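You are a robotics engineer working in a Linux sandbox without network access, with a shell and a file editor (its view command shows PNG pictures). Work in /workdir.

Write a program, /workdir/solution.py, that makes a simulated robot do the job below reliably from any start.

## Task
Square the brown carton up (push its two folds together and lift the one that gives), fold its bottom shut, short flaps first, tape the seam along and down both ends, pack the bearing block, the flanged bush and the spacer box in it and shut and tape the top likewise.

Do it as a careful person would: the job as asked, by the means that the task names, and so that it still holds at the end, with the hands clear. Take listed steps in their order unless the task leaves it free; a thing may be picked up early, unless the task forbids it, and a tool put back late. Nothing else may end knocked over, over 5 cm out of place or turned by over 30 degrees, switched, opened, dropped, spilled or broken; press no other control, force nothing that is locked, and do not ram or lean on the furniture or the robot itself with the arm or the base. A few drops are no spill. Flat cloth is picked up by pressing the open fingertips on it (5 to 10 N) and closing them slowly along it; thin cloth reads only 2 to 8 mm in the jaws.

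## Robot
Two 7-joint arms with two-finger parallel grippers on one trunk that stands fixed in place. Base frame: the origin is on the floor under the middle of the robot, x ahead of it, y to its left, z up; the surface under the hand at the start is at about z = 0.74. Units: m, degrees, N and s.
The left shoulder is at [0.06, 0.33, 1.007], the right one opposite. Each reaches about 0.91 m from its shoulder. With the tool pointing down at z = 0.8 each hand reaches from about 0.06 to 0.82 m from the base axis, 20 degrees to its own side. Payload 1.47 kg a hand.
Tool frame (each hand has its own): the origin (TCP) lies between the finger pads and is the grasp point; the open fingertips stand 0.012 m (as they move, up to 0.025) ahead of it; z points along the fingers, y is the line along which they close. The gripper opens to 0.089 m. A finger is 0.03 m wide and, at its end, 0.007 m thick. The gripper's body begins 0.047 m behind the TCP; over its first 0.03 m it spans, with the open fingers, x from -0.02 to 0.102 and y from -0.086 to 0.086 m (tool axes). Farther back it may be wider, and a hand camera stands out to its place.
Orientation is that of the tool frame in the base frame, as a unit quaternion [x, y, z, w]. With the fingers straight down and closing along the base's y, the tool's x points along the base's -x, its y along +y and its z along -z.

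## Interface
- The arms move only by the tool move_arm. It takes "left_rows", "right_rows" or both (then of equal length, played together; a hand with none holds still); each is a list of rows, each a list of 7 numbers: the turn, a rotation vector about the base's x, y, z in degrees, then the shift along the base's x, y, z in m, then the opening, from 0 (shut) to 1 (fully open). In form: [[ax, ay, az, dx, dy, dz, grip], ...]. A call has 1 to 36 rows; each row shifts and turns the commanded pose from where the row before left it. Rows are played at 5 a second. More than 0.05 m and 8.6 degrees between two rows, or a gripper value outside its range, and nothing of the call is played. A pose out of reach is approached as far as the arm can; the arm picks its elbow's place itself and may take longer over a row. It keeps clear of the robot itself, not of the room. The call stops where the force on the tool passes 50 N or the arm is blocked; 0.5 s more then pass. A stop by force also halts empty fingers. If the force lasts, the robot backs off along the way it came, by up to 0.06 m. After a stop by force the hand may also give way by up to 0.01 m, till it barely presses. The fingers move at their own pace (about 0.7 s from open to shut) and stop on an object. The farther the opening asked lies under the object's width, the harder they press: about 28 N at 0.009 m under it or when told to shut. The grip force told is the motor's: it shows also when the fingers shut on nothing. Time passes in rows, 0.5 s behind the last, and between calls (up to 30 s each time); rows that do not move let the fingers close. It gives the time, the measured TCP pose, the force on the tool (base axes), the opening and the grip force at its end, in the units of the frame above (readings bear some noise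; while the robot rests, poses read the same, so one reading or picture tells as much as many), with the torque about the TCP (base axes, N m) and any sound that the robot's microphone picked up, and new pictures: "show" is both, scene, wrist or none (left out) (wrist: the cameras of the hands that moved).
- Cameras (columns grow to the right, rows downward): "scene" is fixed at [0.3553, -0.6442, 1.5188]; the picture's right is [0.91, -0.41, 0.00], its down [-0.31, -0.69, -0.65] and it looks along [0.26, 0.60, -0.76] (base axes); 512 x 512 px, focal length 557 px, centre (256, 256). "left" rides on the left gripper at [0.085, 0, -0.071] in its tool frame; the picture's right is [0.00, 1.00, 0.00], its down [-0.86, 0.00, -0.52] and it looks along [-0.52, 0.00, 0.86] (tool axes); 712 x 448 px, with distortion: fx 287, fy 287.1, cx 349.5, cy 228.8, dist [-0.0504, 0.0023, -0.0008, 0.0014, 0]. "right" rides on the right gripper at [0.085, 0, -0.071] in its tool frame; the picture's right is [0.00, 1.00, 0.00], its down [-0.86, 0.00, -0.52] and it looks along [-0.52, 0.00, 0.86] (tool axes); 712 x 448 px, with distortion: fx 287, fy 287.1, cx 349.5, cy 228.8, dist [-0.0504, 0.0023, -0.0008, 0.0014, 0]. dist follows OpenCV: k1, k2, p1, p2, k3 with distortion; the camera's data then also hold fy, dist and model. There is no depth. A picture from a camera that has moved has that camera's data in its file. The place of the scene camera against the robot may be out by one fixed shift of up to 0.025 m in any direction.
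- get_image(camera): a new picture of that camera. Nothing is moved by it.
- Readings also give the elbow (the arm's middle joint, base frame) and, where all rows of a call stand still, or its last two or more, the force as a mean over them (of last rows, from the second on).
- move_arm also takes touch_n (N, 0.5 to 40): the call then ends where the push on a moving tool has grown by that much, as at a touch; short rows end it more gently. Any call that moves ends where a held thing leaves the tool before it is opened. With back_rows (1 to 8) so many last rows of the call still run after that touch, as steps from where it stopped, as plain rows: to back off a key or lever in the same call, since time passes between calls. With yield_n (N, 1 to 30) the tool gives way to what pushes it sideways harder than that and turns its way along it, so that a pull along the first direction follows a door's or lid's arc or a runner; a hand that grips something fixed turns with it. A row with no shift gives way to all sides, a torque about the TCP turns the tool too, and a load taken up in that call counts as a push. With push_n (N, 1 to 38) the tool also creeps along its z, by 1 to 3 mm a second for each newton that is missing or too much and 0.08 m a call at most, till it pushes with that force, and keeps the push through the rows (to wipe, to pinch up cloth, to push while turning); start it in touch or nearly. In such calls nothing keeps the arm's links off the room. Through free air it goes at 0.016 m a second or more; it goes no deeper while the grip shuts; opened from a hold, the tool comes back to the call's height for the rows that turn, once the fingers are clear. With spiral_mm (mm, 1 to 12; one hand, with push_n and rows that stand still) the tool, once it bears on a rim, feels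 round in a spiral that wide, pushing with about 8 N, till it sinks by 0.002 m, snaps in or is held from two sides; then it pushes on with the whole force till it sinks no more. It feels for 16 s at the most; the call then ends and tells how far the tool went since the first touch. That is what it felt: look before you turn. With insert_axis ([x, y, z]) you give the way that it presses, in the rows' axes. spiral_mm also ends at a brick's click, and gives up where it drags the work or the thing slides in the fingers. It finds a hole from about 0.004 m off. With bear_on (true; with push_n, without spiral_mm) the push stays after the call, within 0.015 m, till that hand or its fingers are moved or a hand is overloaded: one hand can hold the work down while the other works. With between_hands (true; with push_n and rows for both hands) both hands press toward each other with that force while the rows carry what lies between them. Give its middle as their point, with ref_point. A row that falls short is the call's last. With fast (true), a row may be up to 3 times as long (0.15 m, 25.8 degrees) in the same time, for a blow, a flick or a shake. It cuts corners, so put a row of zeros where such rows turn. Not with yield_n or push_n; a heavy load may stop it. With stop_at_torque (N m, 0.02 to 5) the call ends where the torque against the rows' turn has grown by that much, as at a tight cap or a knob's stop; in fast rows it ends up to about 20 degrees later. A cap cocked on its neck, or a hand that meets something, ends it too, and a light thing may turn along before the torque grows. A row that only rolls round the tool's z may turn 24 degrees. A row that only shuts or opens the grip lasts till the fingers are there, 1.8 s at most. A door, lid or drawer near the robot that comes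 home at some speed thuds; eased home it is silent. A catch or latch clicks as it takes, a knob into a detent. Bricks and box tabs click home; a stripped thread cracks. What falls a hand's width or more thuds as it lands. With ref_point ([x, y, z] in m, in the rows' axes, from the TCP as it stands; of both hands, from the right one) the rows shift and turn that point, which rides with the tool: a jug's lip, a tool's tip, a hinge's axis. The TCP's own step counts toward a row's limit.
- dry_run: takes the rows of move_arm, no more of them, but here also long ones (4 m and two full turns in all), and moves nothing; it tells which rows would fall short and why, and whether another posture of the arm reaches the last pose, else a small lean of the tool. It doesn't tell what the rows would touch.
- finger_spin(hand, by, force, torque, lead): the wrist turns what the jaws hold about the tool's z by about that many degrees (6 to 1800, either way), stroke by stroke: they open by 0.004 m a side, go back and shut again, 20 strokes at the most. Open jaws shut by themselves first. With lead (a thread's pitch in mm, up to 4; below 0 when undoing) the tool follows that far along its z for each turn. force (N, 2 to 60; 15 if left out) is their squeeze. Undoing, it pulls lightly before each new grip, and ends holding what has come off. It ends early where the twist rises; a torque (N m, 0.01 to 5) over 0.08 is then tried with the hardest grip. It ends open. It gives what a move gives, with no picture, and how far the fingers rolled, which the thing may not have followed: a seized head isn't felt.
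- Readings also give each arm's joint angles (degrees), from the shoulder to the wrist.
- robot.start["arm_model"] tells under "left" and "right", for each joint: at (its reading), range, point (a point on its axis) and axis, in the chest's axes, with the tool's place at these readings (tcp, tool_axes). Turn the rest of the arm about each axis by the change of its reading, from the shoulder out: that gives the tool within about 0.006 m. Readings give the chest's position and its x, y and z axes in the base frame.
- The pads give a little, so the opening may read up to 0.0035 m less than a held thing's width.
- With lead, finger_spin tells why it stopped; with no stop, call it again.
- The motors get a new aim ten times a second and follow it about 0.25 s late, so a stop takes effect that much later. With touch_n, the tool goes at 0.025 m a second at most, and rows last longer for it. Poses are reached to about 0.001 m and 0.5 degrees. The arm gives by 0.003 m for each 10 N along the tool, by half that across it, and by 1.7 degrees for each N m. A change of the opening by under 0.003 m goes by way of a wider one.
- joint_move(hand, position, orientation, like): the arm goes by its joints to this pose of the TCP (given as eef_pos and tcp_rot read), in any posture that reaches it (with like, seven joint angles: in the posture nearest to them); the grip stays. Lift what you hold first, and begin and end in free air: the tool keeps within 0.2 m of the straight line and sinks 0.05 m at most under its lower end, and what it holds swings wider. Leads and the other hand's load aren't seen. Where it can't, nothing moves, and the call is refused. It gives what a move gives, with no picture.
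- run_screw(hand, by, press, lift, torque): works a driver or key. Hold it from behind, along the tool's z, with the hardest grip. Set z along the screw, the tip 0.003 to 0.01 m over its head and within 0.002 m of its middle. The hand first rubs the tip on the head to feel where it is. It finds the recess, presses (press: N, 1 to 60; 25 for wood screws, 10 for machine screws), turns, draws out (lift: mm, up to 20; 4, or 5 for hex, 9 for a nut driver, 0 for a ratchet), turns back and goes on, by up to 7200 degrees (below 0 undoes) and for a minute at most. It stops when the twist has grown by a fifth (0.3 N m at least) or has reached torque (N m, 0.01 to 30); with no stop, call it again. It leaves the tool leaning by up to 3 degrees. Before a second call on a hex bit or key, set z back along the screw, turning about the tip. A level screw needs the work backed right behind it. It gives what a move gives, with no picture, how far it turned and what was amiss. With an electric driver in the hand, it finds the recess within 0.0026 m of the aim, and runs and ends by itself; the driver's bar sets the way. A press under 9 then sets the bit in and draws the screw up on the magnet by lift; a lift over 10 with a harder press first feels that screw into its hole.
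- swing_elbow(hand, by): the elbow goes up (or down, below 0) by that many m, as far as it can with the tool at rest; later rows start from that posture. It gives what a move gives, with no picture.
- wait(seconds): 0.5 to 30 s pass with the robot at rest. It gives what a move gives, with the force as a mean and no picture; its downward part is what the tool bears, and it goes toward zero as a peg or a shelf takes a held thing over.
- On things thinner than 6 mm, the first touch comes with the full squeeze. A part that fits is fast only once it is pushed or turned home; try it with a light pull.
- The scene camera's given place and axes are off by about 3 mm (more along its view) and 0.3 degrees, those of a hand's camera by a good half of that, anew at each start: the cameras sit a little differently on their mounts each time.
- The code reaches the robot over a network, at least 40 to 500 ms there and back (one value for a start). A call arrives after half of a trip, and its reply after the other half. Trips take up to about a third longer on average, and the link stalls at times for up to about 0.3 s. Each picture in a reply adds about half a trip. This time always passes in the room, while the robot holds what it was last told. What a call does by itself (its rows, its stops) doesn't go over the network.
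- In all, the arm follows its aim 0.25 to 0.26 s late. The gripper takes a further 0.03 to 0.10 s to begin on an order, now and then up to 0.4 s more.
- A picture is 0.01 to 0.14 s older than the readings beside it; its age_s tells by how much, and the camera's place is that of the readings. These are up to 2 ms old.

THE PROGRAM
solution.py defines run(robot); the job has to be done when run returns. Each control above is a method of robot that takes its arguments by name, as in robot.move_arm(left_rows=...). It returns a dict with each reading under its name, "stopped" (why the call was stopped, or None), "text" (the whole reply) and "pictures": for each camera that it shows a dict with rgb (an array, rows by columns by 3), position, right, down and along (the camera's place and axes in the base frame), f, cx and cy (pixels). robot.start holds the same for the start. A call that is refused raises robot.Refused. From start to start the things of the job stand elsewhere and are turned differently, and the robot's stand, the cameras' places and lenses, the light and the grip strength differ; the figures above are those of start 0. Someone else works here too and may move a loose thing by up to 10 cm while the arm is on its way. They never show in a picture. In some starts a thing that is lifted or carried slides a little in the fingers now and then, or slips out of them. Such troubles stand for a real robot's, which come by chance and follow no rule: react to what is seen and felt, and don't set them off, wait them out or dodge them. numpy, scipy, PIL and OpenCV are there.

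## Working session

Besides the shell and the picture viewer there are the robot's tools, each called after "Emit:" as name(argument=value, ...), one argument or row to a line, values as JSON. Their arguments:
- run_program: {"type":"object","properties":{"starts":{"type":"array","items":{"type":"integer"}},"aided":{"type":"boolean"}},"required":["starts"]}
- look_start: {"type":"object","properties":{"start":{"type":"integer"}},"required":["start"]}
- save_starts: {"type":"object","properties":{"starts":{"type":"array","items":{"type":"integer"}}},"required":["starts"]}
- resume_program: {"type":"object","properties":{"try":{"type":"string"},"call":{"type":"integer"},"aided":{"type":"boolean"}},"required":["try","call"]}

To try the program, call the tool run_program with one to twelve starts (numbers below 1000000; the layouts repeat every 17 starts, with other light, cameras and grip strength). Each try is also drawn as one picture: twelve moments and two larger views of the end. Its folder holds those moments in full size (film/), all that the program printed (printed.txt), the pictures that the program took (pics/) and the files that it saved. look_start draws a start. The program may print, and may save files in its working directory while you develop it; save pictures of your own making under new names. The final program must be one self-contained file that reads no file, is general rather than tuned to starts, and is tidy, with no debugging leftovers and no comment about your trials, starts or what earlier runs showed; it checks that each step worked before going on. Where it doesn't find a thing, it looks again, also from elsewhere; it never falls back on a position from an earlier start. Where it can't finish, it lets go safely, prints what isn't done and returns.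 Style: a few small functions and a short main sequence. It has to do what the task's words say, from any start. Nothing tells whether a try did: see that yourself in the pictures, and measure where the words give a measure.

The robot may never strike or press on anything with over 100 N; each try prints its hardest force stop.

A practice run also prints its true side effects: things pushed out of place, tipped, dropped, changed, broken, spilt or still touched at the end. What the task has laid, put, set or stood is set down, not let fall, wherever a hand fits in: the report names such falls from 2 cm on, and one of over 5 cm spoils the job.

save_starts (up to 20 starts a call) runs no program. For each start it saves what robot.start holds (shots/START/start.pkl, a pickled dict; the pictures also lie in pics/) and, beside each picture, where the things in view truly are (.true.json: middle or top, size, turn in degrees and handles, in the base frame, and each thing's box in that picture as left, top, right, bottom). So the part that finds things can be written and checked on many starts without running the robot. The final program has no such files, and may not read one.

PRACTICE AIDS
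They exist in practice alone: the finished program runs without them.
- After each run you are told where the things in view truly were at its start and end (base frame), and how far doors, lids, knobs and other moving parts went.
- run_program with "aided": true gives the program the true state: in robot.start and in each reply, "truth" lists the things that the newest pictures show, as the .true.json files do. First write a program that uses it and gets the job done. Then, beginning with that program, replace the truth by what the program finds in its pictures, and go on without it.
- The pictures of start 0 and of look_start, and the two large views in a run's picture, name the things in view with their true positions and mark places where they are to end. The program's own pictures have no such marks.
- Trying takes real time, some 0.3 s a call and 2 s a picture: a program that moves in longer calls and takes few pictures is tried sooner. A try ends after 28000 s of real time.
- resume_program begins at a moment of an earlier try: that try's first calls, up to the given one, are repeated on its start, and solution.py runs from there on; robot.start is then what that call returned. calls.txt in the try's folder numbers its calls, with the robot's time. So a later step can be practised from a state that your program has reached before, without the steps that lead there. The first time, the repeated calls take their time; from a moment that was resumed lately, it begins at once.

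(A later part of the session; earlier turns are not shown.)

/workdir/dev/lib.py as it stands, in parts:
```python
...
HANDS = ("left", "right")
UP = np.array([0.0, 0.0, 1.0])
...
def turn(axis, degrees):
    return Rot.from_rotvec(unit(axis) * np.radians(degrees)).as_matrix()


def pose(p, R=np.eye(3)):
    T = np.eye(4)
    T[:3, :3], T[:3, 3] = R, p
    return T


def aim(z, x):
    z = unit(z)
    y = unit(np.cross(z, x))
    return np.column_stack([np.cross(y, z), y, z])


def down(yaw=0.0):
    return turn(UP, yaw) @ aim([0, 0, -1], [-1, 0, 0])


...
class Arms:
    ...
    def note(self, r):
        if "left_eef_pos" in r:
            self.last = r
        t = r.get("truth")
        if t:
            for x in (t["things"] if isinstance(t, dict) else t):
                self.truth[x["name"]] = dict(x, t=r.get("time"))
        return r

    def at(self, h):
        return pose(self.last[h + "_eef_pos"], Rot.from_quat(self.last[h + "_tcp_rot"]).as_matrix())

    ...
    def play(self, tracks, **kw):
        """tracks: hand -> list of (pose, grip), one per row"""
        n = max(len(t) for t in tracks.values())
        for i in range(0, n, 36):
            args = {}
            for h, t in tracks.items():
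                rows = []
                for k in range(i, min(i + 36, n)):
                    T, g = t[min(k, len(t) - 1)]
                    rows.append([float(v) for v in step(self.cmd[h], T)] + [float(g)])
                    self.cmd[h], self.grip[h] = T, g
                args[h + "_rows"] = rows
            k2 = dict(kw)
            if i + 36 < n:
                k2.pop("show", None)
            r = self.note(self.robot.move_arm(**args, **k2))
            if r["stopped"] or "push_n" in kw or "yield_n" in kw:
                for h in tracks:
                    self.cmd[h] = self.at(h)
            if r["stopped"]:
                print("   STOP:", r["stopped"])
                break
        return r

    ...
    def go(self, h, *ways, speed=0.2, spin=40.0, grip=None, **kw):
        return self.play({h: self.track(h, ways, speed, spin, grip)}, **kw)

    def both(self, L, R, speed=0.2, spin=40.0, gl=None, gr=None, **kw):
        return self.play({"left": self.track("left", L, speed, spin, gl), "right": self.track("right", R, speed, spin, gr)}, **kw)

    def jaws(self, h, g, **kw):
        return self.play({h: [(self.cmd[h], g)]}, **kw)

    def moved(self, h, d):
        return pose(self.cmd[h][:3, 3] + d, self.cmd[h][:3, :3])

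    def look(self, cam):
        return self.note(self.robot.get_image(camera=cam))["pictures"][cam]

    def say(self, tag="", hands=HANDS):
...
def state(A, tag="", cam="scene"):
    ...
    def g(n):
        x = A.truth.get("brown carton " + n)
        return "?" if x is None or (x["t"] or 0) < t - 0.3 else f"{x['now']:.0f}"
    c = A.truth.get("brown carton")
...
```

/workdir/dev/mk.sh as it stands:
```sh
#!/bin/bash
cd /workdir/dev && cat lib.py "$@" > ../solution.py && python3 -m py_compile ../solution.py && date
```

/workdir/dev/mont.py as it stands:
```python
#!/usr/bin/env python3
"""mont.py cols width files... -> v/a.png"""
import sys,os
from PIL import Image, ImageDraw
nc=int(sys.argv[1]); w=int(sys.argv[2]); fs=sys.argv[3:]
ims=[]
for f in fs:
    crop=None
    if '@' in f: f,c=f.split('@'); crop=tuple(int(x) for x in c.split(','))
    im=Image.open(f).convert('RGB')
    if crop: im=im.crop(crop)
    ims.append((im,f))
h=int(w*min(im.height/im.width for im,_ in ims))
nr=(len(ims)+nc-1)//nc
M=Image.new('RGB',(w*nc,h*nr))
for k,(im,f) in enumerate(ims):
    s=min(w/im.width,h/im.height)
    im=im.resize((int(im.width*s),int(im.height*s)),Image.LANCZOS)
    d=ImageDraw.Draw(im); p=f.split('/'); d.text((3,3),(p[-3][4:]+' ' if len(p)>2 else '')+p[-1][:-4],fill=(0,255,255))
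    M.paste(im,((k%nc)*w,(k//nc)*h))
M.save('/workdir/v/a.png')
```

Emit:
run_program(
  starts=[0],
  aided=true,
)

```text
start 0: the program ran to its end; ended at 32 s after 18 calls; force stops 1, the hardest at 52 N; side effects: carton right is still touched; carton left is still touched; carton back is still touched; picture: runs/003_start0/film.png
truly, at the start (base frame, m): brown carton middle [0.596, -0.143, 0.742], turned -96.0 degrees; bearing block middle [0.726, 0.14, 0.753], turned -59.0 degrees; brown carton inside top [0.552, -0.138, 0.818], turned -96.0 degrees; flanged bush middle [0.668, 0.048, 0.755], turned 69.0 degrees; spacer box middle [0.49, 0.099, 0.755], turned -81.0 degrees; brown carton back bottom flap middle [0.492, -0.283, 0.751], turned to 0.0 degrees (shut 90.0, open 0.0); brown carton front bottom flap middle [0.508, -0.134, 0.742], turned to 0.0 degrees (shut 90.0, open 0.0); brown carton left bottom flap middle [0.514, -0.109, 0.748], turned to 0.0 degrees (shut 90.0, open 0.0); brown carton right bottom flap middle [0.494, -0.308, 0.744], turned to -0.0 degrees (shut 90.0, open 0.0); brown carton back wall middle [0.581, -0.292, 0.751], turned to 178.0 degrees (shut 90.0, open 0.0); brown carton left wall middle [0.599, -0.118, 0.748], turned to 2.0 degrees (shut 90.0, open 0.0); brown carton right wall middle [0.578, -0.317, 0.744], turned to 2.0 degrees (shut 90.0, open 0.0); brown carton back top flap middle [0.669, -0.301, 0.751], turned to 0.0 degrees (shut 90.0, open 0.0); brown carton left top flap middle [0.683, -0.126, 0.748], turned to 0.0 degrees (shut 90.0, open 0.0); brown carton front top flap middle [0.684, -0.152, 0.742], turned to 0.0 degrees (shut 90.0, open 0.0); brown carton right top flap middle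 [0.663, -0.325, 0.744], turned to -0.0 degrees (shut 90.0, open 0.0)
truly, at the end (base frame, m): brown carton middle [0.612, -0.1, 0.786], turned -95.0 degrees; bearing block middle [0.726, 0.14, 0.753], turned -59.0 degrees; brown carton inside top [0.571, -0.062, 0.855], turned -95.0 degrees; flanged bush middle [0.668, 0.048, 0.755], turned 69.0 degrees; spacer box middle [0.49, 0.099, 0.755], turned -81.0 degrees; brown carton left wall middle [0.614, -0.075, 0.781], turned to 2.1 degrees (shut 90.0, open 0.0); brown carton right wall middle [0.597, -0.255, 0.868], turned to 2.1 degrees (shut 90.0, open 0.0); brown carton left top flap middle [0.699, -0.083, 0.781], turned to 0.0 degrees (shut 90.0, open 0.0); brown carton left bottom flap middle [0.53, -0.067, 0.781], turned to 0.0 degrees (shut 90.0, open 0.0); brown carton back wall middle [0.599, -0.229, 0.862], turned to 177.9 degrees (shut 90.0, open 0.0); brown carton right bottom flap middle [0.512, -0.247, 0.868], turned to -0.0 degrees (shut 90.0, open 0.0); brown carton right top flap middle [0.682, -0.263, 0.868], turned to -0.0 degrees (shut 90.0, open 0.0); brown carton front top flap middle [0.7, -0.109, 0.786], turned to 0.0 degrees (shut 90.0, open 0.0); brown carton front bottom flap middle [0.523, -0.092, 0.786], turned to 0.0 degrees (shut 90.0, open 0.0); brown carton back bottom flap middle [0.511, -0.221, 0.862], turned to 0.0 degrees (shut 90.0, open 0.0); brown carton back top flap middle [0.688, -0.238, 0.862], turned to 0.0 degrees (shut 90.0, open 0.0)
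truly, parts that move: brown carton back bottom flap turns from 90 (shut) to 0 (open) degrees: 0 at the start, 0 to 0 on the way, 0 at the end; brown carton front bottom flap turns from 90 (shut) to 0 (open) degrees: 0 at the start, 0 to 0 on the way, 0 at the end; brown carton left bottom flap turns from 90 (shut) to 0 (open) degrees: 0 at the start, 0 to 0 on the way, 0 at the end; brown carton right bottom flap turns from 90 (shut) to 0 (open) degrees: -0 at the start, -0 to -0 on the way, -0 at the end; brown carton back wall turns from 90 (shut) to 0 (open) degrees: 178 at the start, 177.9 to 178 on the way, 177.9 at the end; brown carton left wall turns from 90 (shut) to 0 (open) degrees: 2 at the start, 2 to 2.1 on the way, 2.1 at the end; brown carton right wall turns from 90 (shut) to 0 (open) degrees: 2 at the start, 2 to 2.1 on the way, 2.1 at the end; brown carton back top flap turns from 90 (shut) to 0 (open) degrees: 0 at the start, 0 to 0 on the way, 0 at the end
 as far along as the tool got
 t=12.2 | l p=[ 0.6102 -0.003   0.7627] e=[-0.1  0.4 -0.1] ea=0.1 F=[-0.8, -0.3, 0.5] w=0.0 | r p=[ 0.5659 -0.4329  0.7619] e=[0. 0. 0.] ea=0.0 F=[0.3, -0.2, 0.1] w=0.0
 t=13.9 | l p=[ 0.6102 -0.0031  0.7627] e=[-0.1  0.3 -0.1] ea=0.1 F=[-0.6, 0.4, -0.2] w=0.0 | r p=[ 0.5654 -0.4327  0.7617] e=[-0.5  0.2 -1.2] ea=0.2 F=[-0.7, 0.3, -0.4] w=0.0
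h 0.00364888892202559
 t=15.5 | l p=[ 0.6092 -0.0229  0.7626] e=[ 0.6  0.7 -0.2] ea=0.2 F=[-0.3, 0.4, -0.3] w=0.0 | r p=[ 0.5675 -0.4116  0.7618] e=[-0.2  1.  -1. ] ea=0.1 F=[-0.1, -0.9, 0.2] w=0.0
## near t=16 walls L/R/B 2 2 178 | bot LRFB 0 -0 0 0 | top 0 -0 0 0 | [0.596, -0.143, 0.742] yaw -96.0 tilt 0 | F [-0.3, 0.4, -0.3] [-0.1, -0.9, 0.2]
   STOP: stopped in row 8 (right hand): the force on the tool changed by as much as was asked; the commanded pose now lies on the row's line, as far along as the tool got
 t=18.3 | l p=[ 0.6107 -0.0192  0.7628] e=[2.1 4.4 0. ] ea=0.3 F=[-0.5, 1.8, -0.2] w=0.0 | r p=[ 0.5684 -0.4039  0.7619] e=[0. 0. 0.] ea=0.0 F=[-0.4, -1.2, -0.1] w=0.0
## pushed t=14 walls L/R/B ? ? ? | bot LRFB ? ? ? ? | top ? ? ? ? | ? | F [-0.5, 1.8, -0.2] [-0.4, -1.2, -0.1]
[-0.0001 -0.2464  0.0027]
 t=21.8 | l p=[ 0.6111 -0.0176  0.7629] e=[2.5 6.  0.1] ea=0.3 F=[0.7, 3.3, 0.8] w=0.0 | r p=[ 0.5692 -0.4002  0.7958] e=[ 0.1 -2.3  0.4] ea=0.1 F=[0.5, -3.8, -0.4] w=0.0
## arc 15 t=14 walls L/R/B ? ? ? | bot LRFB ? ? ? ? | top ? ? ? ? | ? | F [0.7, 3.3, 0.8] [0.5, -3.8, -0.4]
 t=25.6 | l p=[ 0.6147 -0.0107  0.7633] e=[ 6.1 12.9  0.5] ea=0.8 F=[1.1, 12.4, 2.7] w=0.0 | r p=[ 0.5733 -0.3797  0.8552] e=[  1.  -11.6   2.2] ea=0.7 F=[-1.4, -16.9, 3.6] w=0.0
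## arc 40 t=14 walls L/R/B ? ? ? | bot LRFB ? ? ? ? | top ? ? ? ? | ? | F [1.1, 12.4, 2.7] [-1.4, -16.9, 3.6]
 t=29.8 | l p=[0.6217 0.0047 0.763 ] e=[13.1 28.3  0.2] ea=2.1 F=[0.3, 32.4, 7.5] w=0.0 | r p=[ 0.5853 -0.3384  0.9115] e=[  6.6 -31.1  14.9] ea=2.1 F=[-4.4, -43.1, 21.0] w=0.0
## arc 70 t=14 walls L/R/B ? ? ? | bot LRFB ? ? ? ? | top ? ? ? ? | ? | F [0.3, 32.4, 7.5] [-4.4, -43.1, 21.0]
   STOP: stopped in row 2 (right hand): the force on the tool passed its limit at 52 N (the readings are from after the stop); the commanded pose is now the measured one
 t=31.3 | l p=[0.622  0.006  0.7648] e=[13.4 29.6  2. ] ea=2.3 F=[-1.3, 2.7, 2.8] w=0.0 | r p=[ 0.5864 -0.3381  0.9123] e=[0. 0. 0.] ea=0.0 F=[-0.1, -3.1, 2.0] w=0.0
## arc 90 t=14 walls L/R/B ? ? ? | bot LRFB ? ? ? ? | top ? ? ? ? | ? | F [-1.3, 2.7, 2.8] [-0.1, -3.1, 2.0]
```

```bash
cd /workdir/runs/003_start0; cut -c1-300 printed.txt | head -22; ls pics film; /workdir/dev/mont.py 3 512 pics/0[1-9]*_scene.png
```

```text
 t=3.5 | l p=[ 0.6098 -0.0032  0.8091] e=[-0.9 -0.5 -0.1] ea=0.2 F=[-0.1, -0.2, -0.3] w=0.0 | r p=[ 0.5665 -0.4337  0.8081] e=[ 0.9 -1.2 -1.1] ea=0.3 F=[0.4, -0.2, 0.7] w=0.0
[-17.5, 52.7, 48.7, 97.3, 5.1, 34.7, -175.4] [93.4, -79.3, -100.1, 105.1, -41.8, 65.8, -170.5]
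 t=4.7 | l p=[ 0.6096 -0.0028  0.7742] e=[-1.1 -0.1  0. ] ea=0.2 F=[-0.9, 0.4, -0.6] w=0.0 | r p=[ 0.5658 -0.4327  0.7736] e=[ 0.2 -0.2 -0.6] ea=0.1 F=[0.7, 0.5, -0.7] w=0.0
   STOP: stopped in row 9 (left hand): the force on the tool changed by as much as was asked; the commanded pose now lies on the row's line, as far along as the tool got
 t=7.2 | l p=[ 0.6103 -0.0034  0.7618] e=[0. 0. 0.] ea=0.0 F=[0.4, -0.1, 0.2] w=0.0 | r p=[ 0.5659 -0.4326  0.7738] e=[ 0.3 -0.1 -0.4] ea=0.1 F=[0.1, 0.4, -0.2] w=0.0
time: 7.2
left_eef_pos: [0.6103, -0.0034, 0.7618]
left_tcp_rot: [0.049, 0.938, -0.343, -0.018]
left_force: [0.4, -0.1, 0.2]
left_torque: [0.0, -0.03, -0.02]
left_width: 0.0
left_finger_force: 21.5
left_joint angles: [-21.1, 63.9, 53.5, 96.0, -11.5, 31.7, -167.8]
left_elbow: [0.3346, 0.3896, 1.1098]

 t=8.9 | l p=[ 0.6103 -0.0034  0.7618] e=[0. 0. 0.] ea=0.1 F=[0.0, 0.2, 0.6] w=0.0 | r p=[ 0.5659 -0.4326  0.7738] e=[ 0.3 -0.1 -0.4] ea=0.1 F=[0.5, 1.0, -0.7] w=0.0
 t=9.8 | l p=[ 0.6105 -0.0028  0.7628] e=[0.2 0.6 0. ] ea=0.1 F=[0.3, -0.7, 0.4] w=0.0 | r p=[ 0.5659 -0.4327  0.7738] e=[ 0.3 -0.2 -0.4] ea=0.1 F=[0.0, -0.6, -0.3] w=0.0
   STOP: stopped in row 8 (right hand): the force on the tool changed by as much as was asked; the commanded pose now lies on the row's line, as far along as the tool got
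 t=12.2 | l p=[ 0.6102 -0.003   0.7627] e=[-0.1  0.4 -0.1] ea=0.1 F=[-0.8, -0.3, 0.5] w=0.0 | r p=[ 0.5659 -0.4329  0.7619] e=[0. 0. 0.] ea=0.0 F=[0.3, -0.2, 0.1] w=0.0
 t=13.9 | l p=[ 0.6102 -0.0031  0.7627] e=[-0.1  0.3 -0.1] ea=0.1 F=[-0.6, 0.4, -0.2] w=0.0 | r p=[ 0.5654 -0.4327  0.7617] e=[-0.5  0.2 -1.2] ea=0.2 F=[-0.7, 0.3, -0.4] w=0.0
h 0.00364888892202559
 t=15.5 | l p=[ 0.6092 -0.0229  0.7626] e=[ 0.6  0.7 -0.2] ea=0.2 F=[-0.3, 0.4, -0.3] w=0.0 | r p=[ 0.5675 -0.4116  0.7618] e=[-0.2  1.  -1. ] ea=0.1 F=[-0.1, -0.9, 0.2] w=0.0
film:
00_0s.png
01_7s.png
02_12s.png
03_12s.png
04_15s.png
05_19s.png
06_22s.png
07_26s.png
08_30s.png
09_30s.png
10_32s.png
11_32s.png

pics:
000_left.json
000_left.png
000_right.json
000_right.png
000_scene.json
000_scene.png
010_left.json
010_left.png
010_right.json
010_right.png
010_scene.json
010_scene.png
012_scene.json
012_scene.png
014_scene.json
014_scene.png
016_scene.json
016_scene.png
018_scene.json
018_scene.png
020_scene.json
020_scene.png
```

View /workdir/v/a.png

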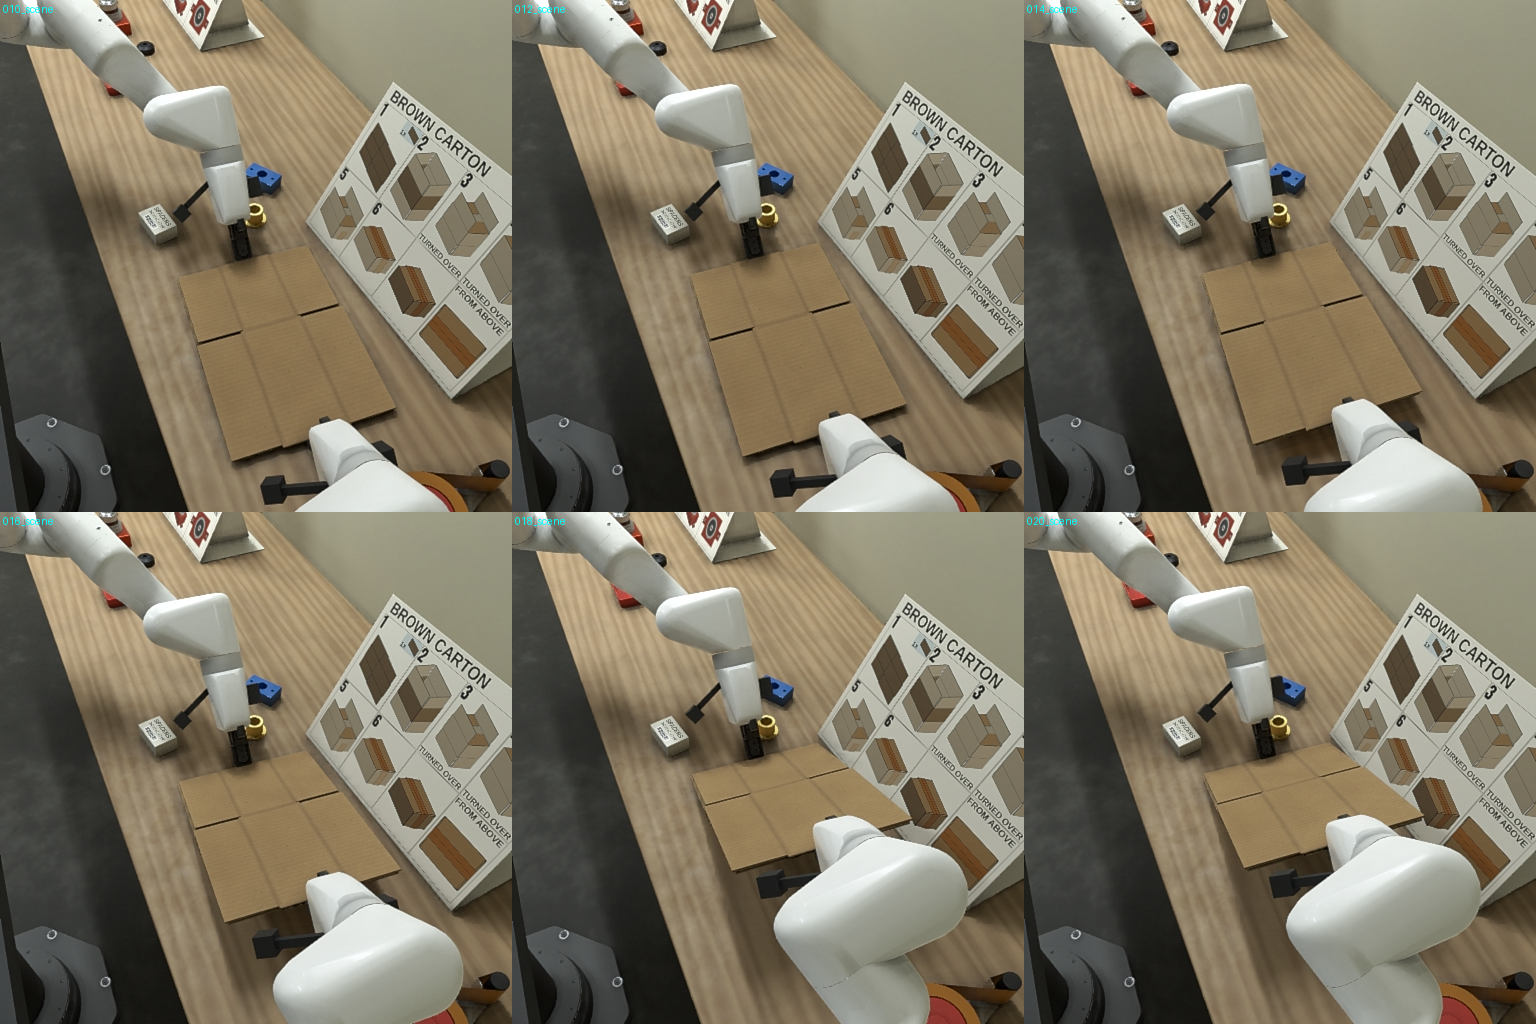

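```bash
cd /workdir/dev && python3 - <<'EOF'
s=open('lib.py').read()
s=s.replace('''self.truth[x["name"]] = dict(x, t=r.get("time"))''','''self.truth[x["name"]] = dict(x, t=self.last["time"])''')
s=s.replace('''f"{x['now']:.0f}"''','''f"{x['now']:.1f}"''')
s=s.replace('''print("   STOP:", r["stopped"])''','''print("   STOP:", r["stopped"][:130]) if "as was asked" not in r["stopped"] else None''')
open('lib.py','w').write(s)
EOF
cat > e3.py <<'EOF'

def run(robot):
    A = Arms(robot)
    h = "left"
    P = np.array([0.50, 0.33, 0.74])
    def probe(R, g):
        a = 0.025 if g == 0 else 0.014
        b = 0.007 + g * 0.0445
        est = -R[2, 2] * a + abs(R[2, 1]) * b + abs(R[2, 0]) * 0.016
        A.go(h, A.moved(h, [0, 0, 0.02]), pose(P + [0, 0, est + 0.03], R), pose(P + [0, 0, est + 0.003], R), grip=g)
        A.go(h, pose(P + [0, 0, est - 0.012], R), speed=0.005, touch_n=3)
        z0 = A.at(h)[2, 3]
        T = A.moved(h, [0, 0, -0.002])
        r = A.go(h, T, T, T, T)
        print("g", g, "down in tool", -A.at(h)[2, :3], "h", round(z0 - 0.74, 4), round(A.at(h)[2, 3] - 0.74, 4), r.get("left_mean force"), r["left_torque"])
    R0 = down(90)
    A.go(h, pose(P + [0, 0, 0.2], R0), grip=0)
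    probe(R0, 0)
    for k in range(3):
        T = A.cmd[h]; r = A.go(h, T, T, T); print("zero rows", A.at(h)[2, 3], r.get("left_mean force"))
    for k in range(4):
        T = A.moved(h, [0, 0, -0.002]); r = A.go(h, T, T, T, T); print("2mm more", A.at(h)[2, 3], r.get("left_mean force"))
    r = A.go("right", A.moved("right", [0, 0, 0.01])); print("other hand", A.at(h)[2, 3], r["left_force"])
    r = A.note(robot.wait(seconds=1)); print("wait", A.at(h)[2, 3], r["left_force"])
    A.go(h, A.moved(h, [0, 0, 0.03])); A.say()
    A.cmd[h] = A.at(h)
    for a in (10, 20, 40, 55):
        probe(R0 @ turn([1, 0, 0], -a), 0)
    for a in (-15, -40, -60, 20):
        probe(R0 @ turn([0, 1, 0], -a), 0)
    probe(R0, 0.15)
    probe(R0, 0.5)
    probe(R0, 1)
    for a in (15, 30):
        probe(R0 @ turn([1, 0, 0], -a), 1)
    # portraits
    A.go(h, A.moved(h, [0, 0, 0.1]), pose([0.45, 0.12, 0.95], aim([0,-0.86,0.5],[0,0,1])))
    A.go("right", pose([0.45, -0.12, 0.95], down(-90))); A.look("left"); A.say()
    A.jaws("right", 0); A.look("left")
    A.go("right", pose([0.45, -0.12, 0.95], down(0))); A.look("left"); A.say()
EOF
./mk.sh e3.py
```

```text
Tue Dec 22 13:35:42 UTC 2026
```

Emit:
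run_program(
  starts=[0],
)

```text
start 0: the program ran to its end; ended at 108 s after 60 calls; force stops 0; side effects: none; picture: runs/004_start0/film.png
truly, at the start (base frame, m): brown carton middle [0.596, -0.143, 0.742], turned -96.0 degrees; bearing block middle [0.726, 0.14, 0.753], turned -59.0 degrees; brown carton inside top [0.552, -0.138, 0.818], turned -96.0 degrees; flanged bush middle [0.668, 0.048, 0.755], turned 69.0 degrees; spacer box middle [0.49, 0.099, 0.755], turned -81.0 degrees; brown carton back bottom flap middle [0.492, -0.283, 0.751], turned to 0.0 degrees (shut 90.0, open 0.0); brown carton front bottom flap middle [0.508, -0.134, 0.742], turned to 0.0 degrees (shut 90.0, open 0.0); brown carton left bottom flap middle [0.514, -0.109, 0.748], turned to 0.0 degrees (shut 90.0, open 0.0); brown carton right bottom flap middle [0.494, -0.308, 0.744], turned to -0.0 degrees (shut 90.0, open 0.0); brown carton back wall middle [0.581, -0.292, 0.751], turned to 178.0 degrees (shut 90.0, open 0.0); brown carton left wall middle [0.599, -0.118, 0.748], turned to 2.0 degrees (shut 90.0, open 0.0); brown carton right wall middle [0.578, -0.317, 0.744], turned to 2.0 degrees (shut 90.0, open 0.0); brown carton back top flap middle [0.669, -0.301, 0.751], turned to 0.0 degrees (shut 90.0, open 0.0); brown carton left top flap middle [0.683, -0.126, 0.748], turned to 0.0 degrees (shut 90.0, open 0.0); brown carton front top flap middle [0.684, -0.152, 0.742], turned to 0.0 degrees (shut 90.0, open 0.0); brown carton right top flap middle [0.663, -0.325, 0.744], turned to -0.0 degrees (shut 90.0, open 0.0)
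truly, at the end (base frame, m): bearing block middle [0.726, 0.14, 0.753], turned -59.0 degrees; brown carton inside top [0.552, -0.138, 0.818], turned -96.0 degrees; flanged bush middle [0.668, 0.048, 0.755], turned 69.0 degrees; spacer box middle [0.49, 0.099, 0.755], turned -81.0 degrees; brown carton left bottom flap middle [0.514, -0.109, 0.748], turned to 0.0 degrees (shut 90.0, open 0.0); brown carton front bottom flap middle [0.508, -0.134, 0.742], turned to 0.0 degrees (shut 90.0, open 0.0); brown carton left wall middle [0.599, -0.118, 0.748], turned to 2.0 degrees (shut 90.0, open 0.0); brown carton back bottom flap middle [0.492, -0.283, 0.751], turned to 0.0 degrees (shut 90.0, open 0.0); brown carton right bottom flap middle [0.494, -0.308, 0.744], turned to -0.0 degrees (shut 90.0, open 0.0); brown carton back wall middle [0.581, -0.292, 0.751], turned to 178.0 degrees (shut 90.0, open 0.0); brown carton left top flap middle [0.683, -0.126, 0.748], turned to 0.0 degrees (shut 90.0, open 0.0); brown carton right wall middle [0.578, -0.317, 0.744], turned to 2.0 degrees (shut 90.0, open 0.0); brown carton front top flap middle [0.684, -0.152, 0.742], turned to 0.0 degrees (shut 90.0, open 0.0); brown carton back top flap middle [0.669, -0.301, 0.751], turned to 0.0 degrees (shut 90.0, open 0.0); brown carton right top flap middle [0.663, -0.325, 0.744], turned to -0.0 degrees (shut 90.0, open 0.0); leaflet middle [0.864, -0.205, 0.873], turned -86.0 degrees
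truly, parts that move: brown carton back bottom flap turns from 90 (shut) to 0 (open) degrees: 0 at the start, 0 to 0 on the way, 0 at the end; brown carton front bottom flap turns from 90 (shut) to 0 (open) degrees: 0 at the start, 0 to 0 on the way, 0 at the end; brown carton left bottom flap turns from 90 (shut) to 0 (open) degrees: 0 at the start, 0 to 0 on the way, 0 at the end; brown carton right bottom flap turns from 90 (shut) to 0 (open) degrees: -0 at the start, -0 to -0 on the way, -0 at the end; brown carton back wall turns from 90 (shut) to 0 (open) degrees: 178 at the start, 178 to 178 on the way, 178 at the end; brown carton left wall turns from 90 (shut) to 0 (open) degrees: 2 at the start, 2 to 2 on the way, 2 at the end; brown carton right wall turns from 90 (shut) to 0 (open) degrees: 2 at the start, 2 to 2 on the way, 2 at the end; brown carton back top flap turns from 90 (shut) to 0 (open) degrees: 0 at the start, 0 to 0 on the way, 0 at the end
g 0 down in tool [ 0. -0.  1.] h 0.0245 0.0244 [-0.65, -0.81, 3.81] [0.02, 0.01, 0.02]
zero rows 0.7644 [-0.14, -0.81, 3.48]
zero rows 0.7644 [-0.24, -0.87, 3.64]
zero rows 0.7644 [-0.67, -0.69, 3.94]
2mm more 0.7644 [-2.31, -0.53, 8.25]
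2mm more 0.7644 [-4.36, -0.72, 12.88]
2mm more 0.7644 [-6.79, -0.49, 17.5]
2mm more 0.7644 [-8.87, -0.41, 21.96]
other hand 0.7644 [-9.8, -0.6, 21.4]
wait 0.7644 [-8.8, -1.1, 22.3]
 t=23.0 | l p=[0.4997 0.3306 0.784 ] e=[-1.3  1.7 -0.5] ea=0.1 F=[-0.8, 0.0, 0.1] w=0.0 | r p=[ 0.4182 -0.1976  1.0872] e=[-0.5 -0.3  0.2] ea=0.0 F=[0.0, 0.4, -0.3] w=0.089
g 0 down in tool [-0.0001 -0.1691  0.9856] h 0.0248 0.0247 [-1.55, 0.06, 4.55] [0.01, 0.08, 0.02]
g 0 down in tool [-0.     -0.3401  0.9404] h 0.0245 0.0244 [-1.79, 0.2, 4.71] [0.02, 0.05, -0.03]
g 0 down in tool [ 0.0013 -0.6465  0.7629] h 0.0216 0.0215 [0.43, -0.7, 4.3] [0.0, 0.02, 0.03]
g 0 down in tool [ 0.0069 -0.8189  0.5739] h 0.0201 0.0201 [-2.37, 1.57, 5.31] [0.02, 0.07, -0.03]
g 0 down in tool [-0.2621  0.001   0.965 ] h 0.0274 0.0273 [-0.95, 1.04, 4.31] [0.11, 0.02, 0.02]
g 0 down in tool [-0.6396  0.0023  0.7687] h 0.0283 0.0283 [-1.78, -0.05, 4.84] [0.0, 0.08, 0.0]
g 0 down in tool [-0.8674 -0.0012  0.4975] h 0.0251 0.0251 [-1.64, 0.12, 5.27] [-0.07, 0.02, 0.01]
g 0 down in tool [0.336  0.0016 0.9419] h 0.028 0.0279 [-1.79, 0.47, 4.72] [-0.03, 0.07, 0.06]
g 0.15 down in tool [0.0057 0.0028 1.    ] h 0.0252 0.0253 [-0.02, -1.13, 3.73] [-0.12, 0.04, 0.03]
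g 0.5 down in tool [-0.      0.0028  1.    ] h 0.0237 0.0237 [0.33, -0.34, 4.41] [0.01, 0.05, -0.01]
g 1 down in tool [0.0014 0.0014 1.    ] h 0.0126 0.0121 [-1.69, -0.18, 4.21] [-0.05, 0.21, 0.02]
g 1 down in tool [-0.002  -0.2565  0.9665] h 0.0239 0.0235 [0.92, -1.21, 3.36] [0.04, -0.15, -0.08]
g 1 down in tool [ 0.0025 -0.4961  0.8683] h 0.0352 0.0347 [1.15, 0.69, 2.85] [0.0, -0.17, 0.05]
 t=101.8 | l p=[0.4491 0.1189 0.9496] e=[-0.9 -1.1 -0.4] ea=0.3 F=[-0.9, 0.1, -0.4] w=0.0889 | r p=[ 0.4496 -0.1211  0.9508] e=[-0.4 -1.1  0.8] ea=0.3 F=[-0.3, 0.1, -0.1] w=0.089
 t=107.3 | l p=[0.4492 0.1188 0.9495] e=[-0.8 -1.2 -0.5] ea=0.3 F=[-0.4, 0.2, 0.7] w=0.0889 | r p=[ 0.4496 -0.1206  0.9509] e=[-0.4 -0.6  0.9] ea=0.1 F=[-0.1, 0.4, -0.1] w=0.0001
```

```bash
cd /workdir/runs/004_start0; /workdir/dev/mont.py 3 600 $(ls pics/*_left.png | tail -3 | sed 's/$/@200,0,520,300/')
```

```text
(no output)
```

View /workdir/v/a.png

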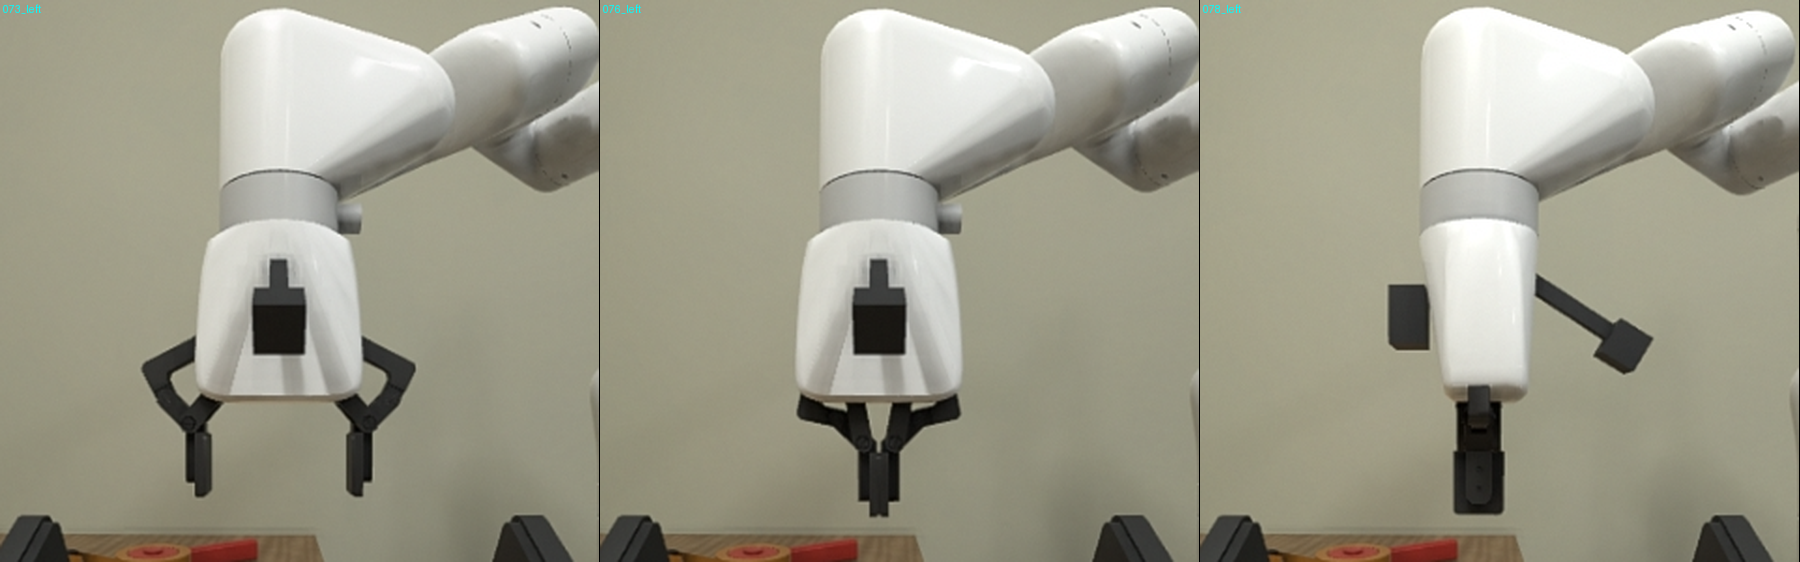

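```bash
cd /workdir/dev && cat > e2.py <<'EOF'

def run(robot):
    A = Arms(robot)
    c = A.truth["brown carton"]
    C = pose([c["centre"][0], c["centre"][1], 0.74], turn(UP, c["yaw"] + 90))   # x: to top flaps, y: left
    sd = lambda a: np.sin(np.radians(a)); cd = lambda a: np.cos(np.radians(a))
    RL = aim([0, -sd(38), -cd(38)], [-1, 0, 0]); EL = np.array([0, 0.0445, 0.0126])
    RR = aim([0, sd(25), -cd(25)], [-1, 0, 0]); ER = np.array([0, -0.0445, 0.0126])
    L = lambda y, z: C @ pose(np.array([0, y, z]) - RL @ EL, RL)
    R = lambda y, z: C @ pose(np.array([0, y, z]) - RR @ ER, RR)
    A.both([L(0.105, 0.05), L(0.105, 0.008)], [R(-0.258, 0.05), R(-0.258, 0.0092)], gl=1, gr=1); A.say()
    A.go("left", L(0.105, -0.005), speed=0.01, touch_n=2); A.say()
    A.go("right", R(-0.235, 0.0092), speed=0.01, touch_n=5); A.say()
    state(A, "touch", "right")
    p0 = (np.linalg.inv(C) @ A.at("right") @ np.r_[ER, 1])[:3]
    print(p0, (np.linalg.inv(C) @ A.at("left") @ np.r_[EL, 1])[:3])
    for d, b in ((0.005, 2), (0.01, 6), (0.015, 9), (0.02, 12), (0.03, 16), (0.04, 19), (0.05, 21)):
        A.go("right", R(p0[1] + 0.35 - (0.35 - d) * cd(b), 0.003 + (0.35 - d) * sd(b)), speed=0.02); A.say(); state(A, f"push {d}", "right")
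    A.look("scene")
EOF
./mk.sh e2.py
```

```text
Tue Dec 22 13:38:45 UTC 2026
```

Emit:
run_program(
  starts=[0],
  aided=true,
)

```text
start 0: the program ran to its end; ended at 24 s after 19 calls; force stops 0; side effects: carton is still touched; carton right is still touched; carton back is still touched; carton left is still touched; picture: runs/005_start0/film.png
truly, at the start (base frame, m): brown carton middle [0.596, -0.143, 0.742], turned -96.0 degrees; bearing block middle [0.726, 0.14, 0.753], turned -59.0 degrees; brown carton inside top [0.552, -0.138, 0.818], turned -96.0 degrees; flanged bush middle [0.668, 0.048, 0.755], turned 69.0 degrees; spacer box middle [0.49, 0.099, 0.755], turned -81.0 degrees; brown carton back bottom flap middle [0.492, -0.283, 0.751], turned to 0.0 degrees (shut 90.0, open 0.0); brown carton front bottom flap middle [0.508, -0.134, 0.742], turned to 0.0 degrees (shut 90.0, open 0.0); brown carton left bottom flap middle [0.514, -0.109, 0.748], turned to 0.0 degrees (shut 90.0, open 0.0); brown carton right bottom flap middle [0.494, -0.308, 0.744], turned to -0.0 degrees (shut 90.0, open 0.0); brown carton back wall middle [0.581, -0.292, 0.751], turned to 178.0 degrees (shut 90.0, open 0.0); brown carton left wall middle [0.599, -0.118, 0.748], turned to 2.0 degrees (shut 90.0, open 0.0); brown carton right wall middle [0.578, -0.317, 0.744], turned to 2.0 degrees (shut 90.0, open 0.0); brown carton back top flap middle [0.669, -0.301, 0.751], turned to 0.0 degrees (shut 90.0, open 0.0); brown carton left top flap middle [0.683, -0.126, 0.748], turned to 0.0 degrees (shut 90.0, open 0.0); brown carton front top flap middle [0.684, -0.152, 0.742], turned to 0.0 degrees (shut 90.0, open 0.0); brown carton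 right top flap middle [0.663, -0.325, 0.744], turned to -0.0 degrees (shut 90.0, open 0.0)
truly, at the end (base frame, m): brown carton middle [0.606, -0.119, 0.751], turned -97.0 degrees; bearing block middle [0.726, 0.14, 0.753], turned -59.0 degrees; brown carton inside top [0.563, -0.107, 0.827], turned -97.0 degrees; flanged bush middle [0.668, 0.048, 0.755], turned 69.0 degrees; spacer box middle [0.49, 0.099, 0.755], turned -81.0 degrees; brown carton left wall middle [0.611, -0.078, 0.79], turned to 31.9 degrees (shut 90.0, open 0.0); brown carton back wall middle [0.592, -0.238, 0.845], turned to 148.1 degrees (shut 90.0, open 0.0); brown carton right wall middle [0.587, -0.279, 0.805], turned to 31.9 degrees (shut 90.0, open 0.0); brown carton left bottom flap middle [0.526, -0.068, 0.79], turned to 0.0 degrees (shut 90.0, open 0.0); brown carton left top flap middle [0.695, -0.088, 0.79], turned to 0.0 degrees (shut 90.0, open 0.0); brown carton back bottom flap middle [0.504, -0.227, 0.845], turned to 0.0 degrees (shut 90.0, open 0.0); brown carton back top flap middle [0.68, -0.248, 0.845], turned to 0.0 degrees (shut 90.0, open 0.0); brown carton right bottom flap middle [0.503, -0.269, 0.805], turned to -0.0 degrees (shut 90.0, open 0.0); brown carton right top flap middle [0.672, -0.288, 0.805], turned to -0.0 degrees (shut 90.0, open 0.0); brown carton front bottom flap middle [0.518, -0.109, 0.751], turned to 0.0 degrees (shut 90.0, open 0.0); brown carton front top flap middle [0.694, -0.129, 0.751], turned to 0.1 degrees (shut 90.0, open 0.0)
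truly, parts that move: brown carton back bottom flap turns from 90 (shut) to 0 (open) degrees: 0 at the start, 0 to 0 on the way, 0 at the end; brown carton front bottom flap turns from 90 (shut) to 0 (open) degrees: 0 at the start, 0 to 0 on the way, 0 at the end; brown carton left bottom flap turns from 90 (shut) to 0 (open) degrees: 0 at the start, 0 to 0 on the way, 0 at the end; brown carton right bottom flap turns from 90 (shut) to 0 (open) degrees: -0 at the start, -0 to -0 on the way, -0 at the end; brown carton back wall turns from 90 (shut) to 0 (open) degrees: 178 at the start, 144.5 to 178 on the way, 148.1 at the end; brown carton left wall turns from 90 (shut) to 0 (open) degrees: 2 at the start, 2 to 35.5 on the way, 31.9 at the end; brown carton right wall turns from 90 (shut) to 0 (open) degrees: 2 at the start, 2 to 35.5 on the way, 31.9 at the end; brown carton back top flap turns from 90 (shut) to 0 (open) degrees: 0 at the start, 0 to 0 on the way, 0 at the end
p=[ 0.6059 -0.0621  0.7806] e=[2.1 4.4 0. ] ea=0.5 F=[-0.6, 4.9, 2.1] w=0.0887 | r p=[ 0.575  -0.3441  0.7842] e=[-0.2 -3.6 -1.1] ea=0.6 F=[0.1, -4.8, -1.1] w=0.089
## push 0.005 t=9 walls L/R/B 2.0 2.0 178.0 | bot LRFB 0.0 -0.0 0.0 0.0 | top 0.0 -0.0 0.0 0.0 | [0.599, -0.132, 0.743] yaw -96.0 tilt 1 | F [-0.6, 4.9, 2.1] [0.1, -4.8, -1.1]
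 t=12.0 | l p=[ 0.6068 -0.0601  0.7805] e=[ 3.   6.4 -0.1] ea=0.8 F=[-0.3, 7.7, 2.3] w=0.0887 | r p=[ 0.5763 -0.3404  0.8071] e=[ 0.4 -6.5 -1.7] ea=0.9 F=[-0.3, -8.4, 0.0] w=0.0894
## push 0.01 t=12 walls L/R/B 2.0 2.0 178.0 | bot LRFB 0.0 -0.0 0.0 0.0 | top 0.0 -0.0 0.0 0.0 | [0.6, -0.13, 0.75] yaw -96.0 tilt 5 | F [-0.3, 7.7, 2.3] [-0.3, -8.4, 0.0]
 t=14.2 | l p=[ 0.6077 -0.0588  0.7805] e=[ 3.9  7.7 -0.1] ea=0.9 F=[-0.1, 9.5, 2.1] w=0.0893 | r p=[ 0.5774 -0.3362  0.8254] e=[ 0.7 -9.5 -0.2] ea=1.1 F=[-1.6, -11.8, 0.4] w=0.0894
## push 0.015 t=14 walls L/R/B 2.1 2.0 178.0 | bot LRFB 0.0 -0.0 0.0 0.0 | top 0.0 -0.0 0.0 0.0 | [0.6, -0.128, 0.755] yaw -96.0 tilt 8 | F [-0.1, 9.5, 2.1] [-1.6, -11.8, 0.4]
 t=16.3 | l p=[ 0.6082 -0.0593  0.7801] e=[ 4.4  7.2 -0.5] ea=0.9 F=[0.4, 8.3, 2.0] w=0.0893 | r p=[ 0.5783 -0.3246  0.8412] e=[ 0.8 -6.  -0.6] ea=0.9 F=[-1.2, -7.5, 1.3] w=0.0894
## push 0.02 t=16 walls L/R/B 27.3 27.3 152.7 | bot LRFB 0.0 -0.0 0.0 0.0 | top 0.0 -0.0 0.0 0.0 | [0.601, -0.129, 0.742] yaw -96.0 tilt 0 | F [0.4, 8.3, 2.0] [-1.2, -7.5, 1.3]
 t=18.9 | l p=[ 0.6082 -0.0583  0.7804] e=[ 4.4  8.2 -0.2] ea=0.3 F=[0.3, 12.0, 3.0] w=0.0893 | r p=[ 0.5795 -0.3132  0.8598] e=[ 0.4 -9.7 -1.6] ea=1.2 F=[0.1, -12.9, 1.4] w=0.0894
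## push 0.03 t=19 walls L/R/B 35.5 35.5 144.5 | bot LRFB 0.0 -0.0 0.0 0.0 | top 0.0 -0.0 0.0 0.0 | [0.601, -0.129, 0.742] yaw -96.0 tilt 0 | F [0.3, 12.0, 3.0] [0.1, -12.9, 1.4]
 t=21.1 | l p=[ 0.6113 -0.0529  0.7809] e=[ 7.5 13.6  0.3] ea=0.9 F=[-1.2, 19.4, 3.9] w=0.0893 | r p=[ 0.5827 -0.3058  0.8725] e=[  2.1 -16.7  -1.7] ea=2.0 F=[-2.3, -21.6, 1.5] w=0.0894
## push 0.04 t=21 walls L/R/B 33.3 33.3 146.7 | bot LRFB 0.0 -0.0 0.0 0.0 | top 0.0 -0.0 0.1 0.0 | [0.604, -0.124, 0.747] yaw -97.0 tilt 3 | F [-1.2, 19.4, 3.9] [-2.3, -21.6, 1.5]
 t=23.0 | l p=[ 0.6139 -0.048   0.7811] e=[10.1 18.5  0.5] ea=1.2 F=[-0.5, 26.2, 5.5] w=0.0893 | r p=[ 0.5845 -0.299   0.8797] e=[  2.5 -22.8  -1. ] ea=2.7 F=[-1.9, -30.9, 4.0] w=0.0894
## push 0.05 t=23 walls L/R/B 31.9 31.9 148.1 | bot LRFB 0.0 -0.0 0.0 0.0 | top 0.0 -0.0 0.1 0.0 | [0.606, -0.119, 0.751] yaw -97.0 tilt 5 | F [-0.5, 26.2, 5.5] [-1.9, -30.9, 4.0]
```

```bash
cd /workdir/dev && cat ../runs/005_start0/calls.txt | tr '\n' ';'; cat > e2.py <<'EOF'

def run(robot):
    A = Arms(robot)
    C = pose([0.601, -0.129, 0.74], turn(UP, -6.3))   # x: to top flaps, y: left
    sd = lambda a: np.sin(np.radians(a)); cd = lambda a: np.cos(np.radians(a))
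    RL = aim([0, -sd(48), -cd(48)], [-1, 0, 0]); EL = np.array([0, 0.0, 0.0245])
    RR = aim([0, sd(25), -cd(25)], [-1, 0, 0]); ER = np.array([0, -0.0445, 0.0126])
    L = lambda y, z: C @ pose(np.array([0, y, z]) - RL @ EL, RL)
    R = lambda y, z: C @ pose(np.array([0, y, z]) - RR @ ER, RR)
    A.grip = dict(left=1, right=1)
    A.go("right", R(-0.27, 0.06), speed=0.03); A.say(); state(A, "released", "right")
    A.go("left", A.moved("left", [0, 0.02, 0.03])); A.say()
    A.cmd = {h: A.at(h) for h in HANDS}
    A.jaws("left", 0)
    A.go("left", L(0.11, 0.02), L(0.105, 0.006)); state(A, "later", "right")
    th = A.truth["brown carton right wall"]["now"]
    RR = aim([0, sd(48), -cd(48)], [-1, 0, 0]); ER = np.array([0, -0.0445, 0.005])
    arc = lambda a, out=0: R(-0.1 - (0.153 + out) * cd(a) - 0.002, 0.0035 + (0.15) * sd(a))
    for top in (60, 90, 100):
        A.go("right", arc(th, 0.02), arc(th))
        for a0, a1 in ((th, (th + top) / 2), ((th + top) / 2, top)):
            r = A.go("right", *[arc(a) for a in np.linspace(a0, a1, 10)], arc(a1), arc(a1), arc(a1)); print(r.get("right_mean force")); state(A, f"to {a1}", "right")
        A.go("right", *[arc(a, 0.01) for a in np.linspace(top, top - 50, 10)], A.moved("right", [0, -0.13, 0])); state(A, f"released", "right")
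        th = A.truth["brown carton right wall"]["now"]
    A.note(robot.wait(seconds=10)); state(A, "later")
EOF
./mk.sh e2.py
```

```text
1 3.0 s move_arm;2 4.7 s move_arm;3 7.8 s move_arm;4 8.1 s get_image;5 9.4 s move_arm;6 9.7 s get_image;7 12.0 s move_arm;8 12.3 s get_image;9 14.2 s move_arm;10 14.4 s get_image;11 16.3 s move_arm;12 16.6 s get_image;13 18.9 s move_arm;14 19.2 s get_image;15 21.1 s move_arm;16 21.3 s get_image;17 23.0 s move_arm;18 23.3 s get_image;19 23.7 s get_image;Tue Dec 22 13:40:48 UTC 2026
```

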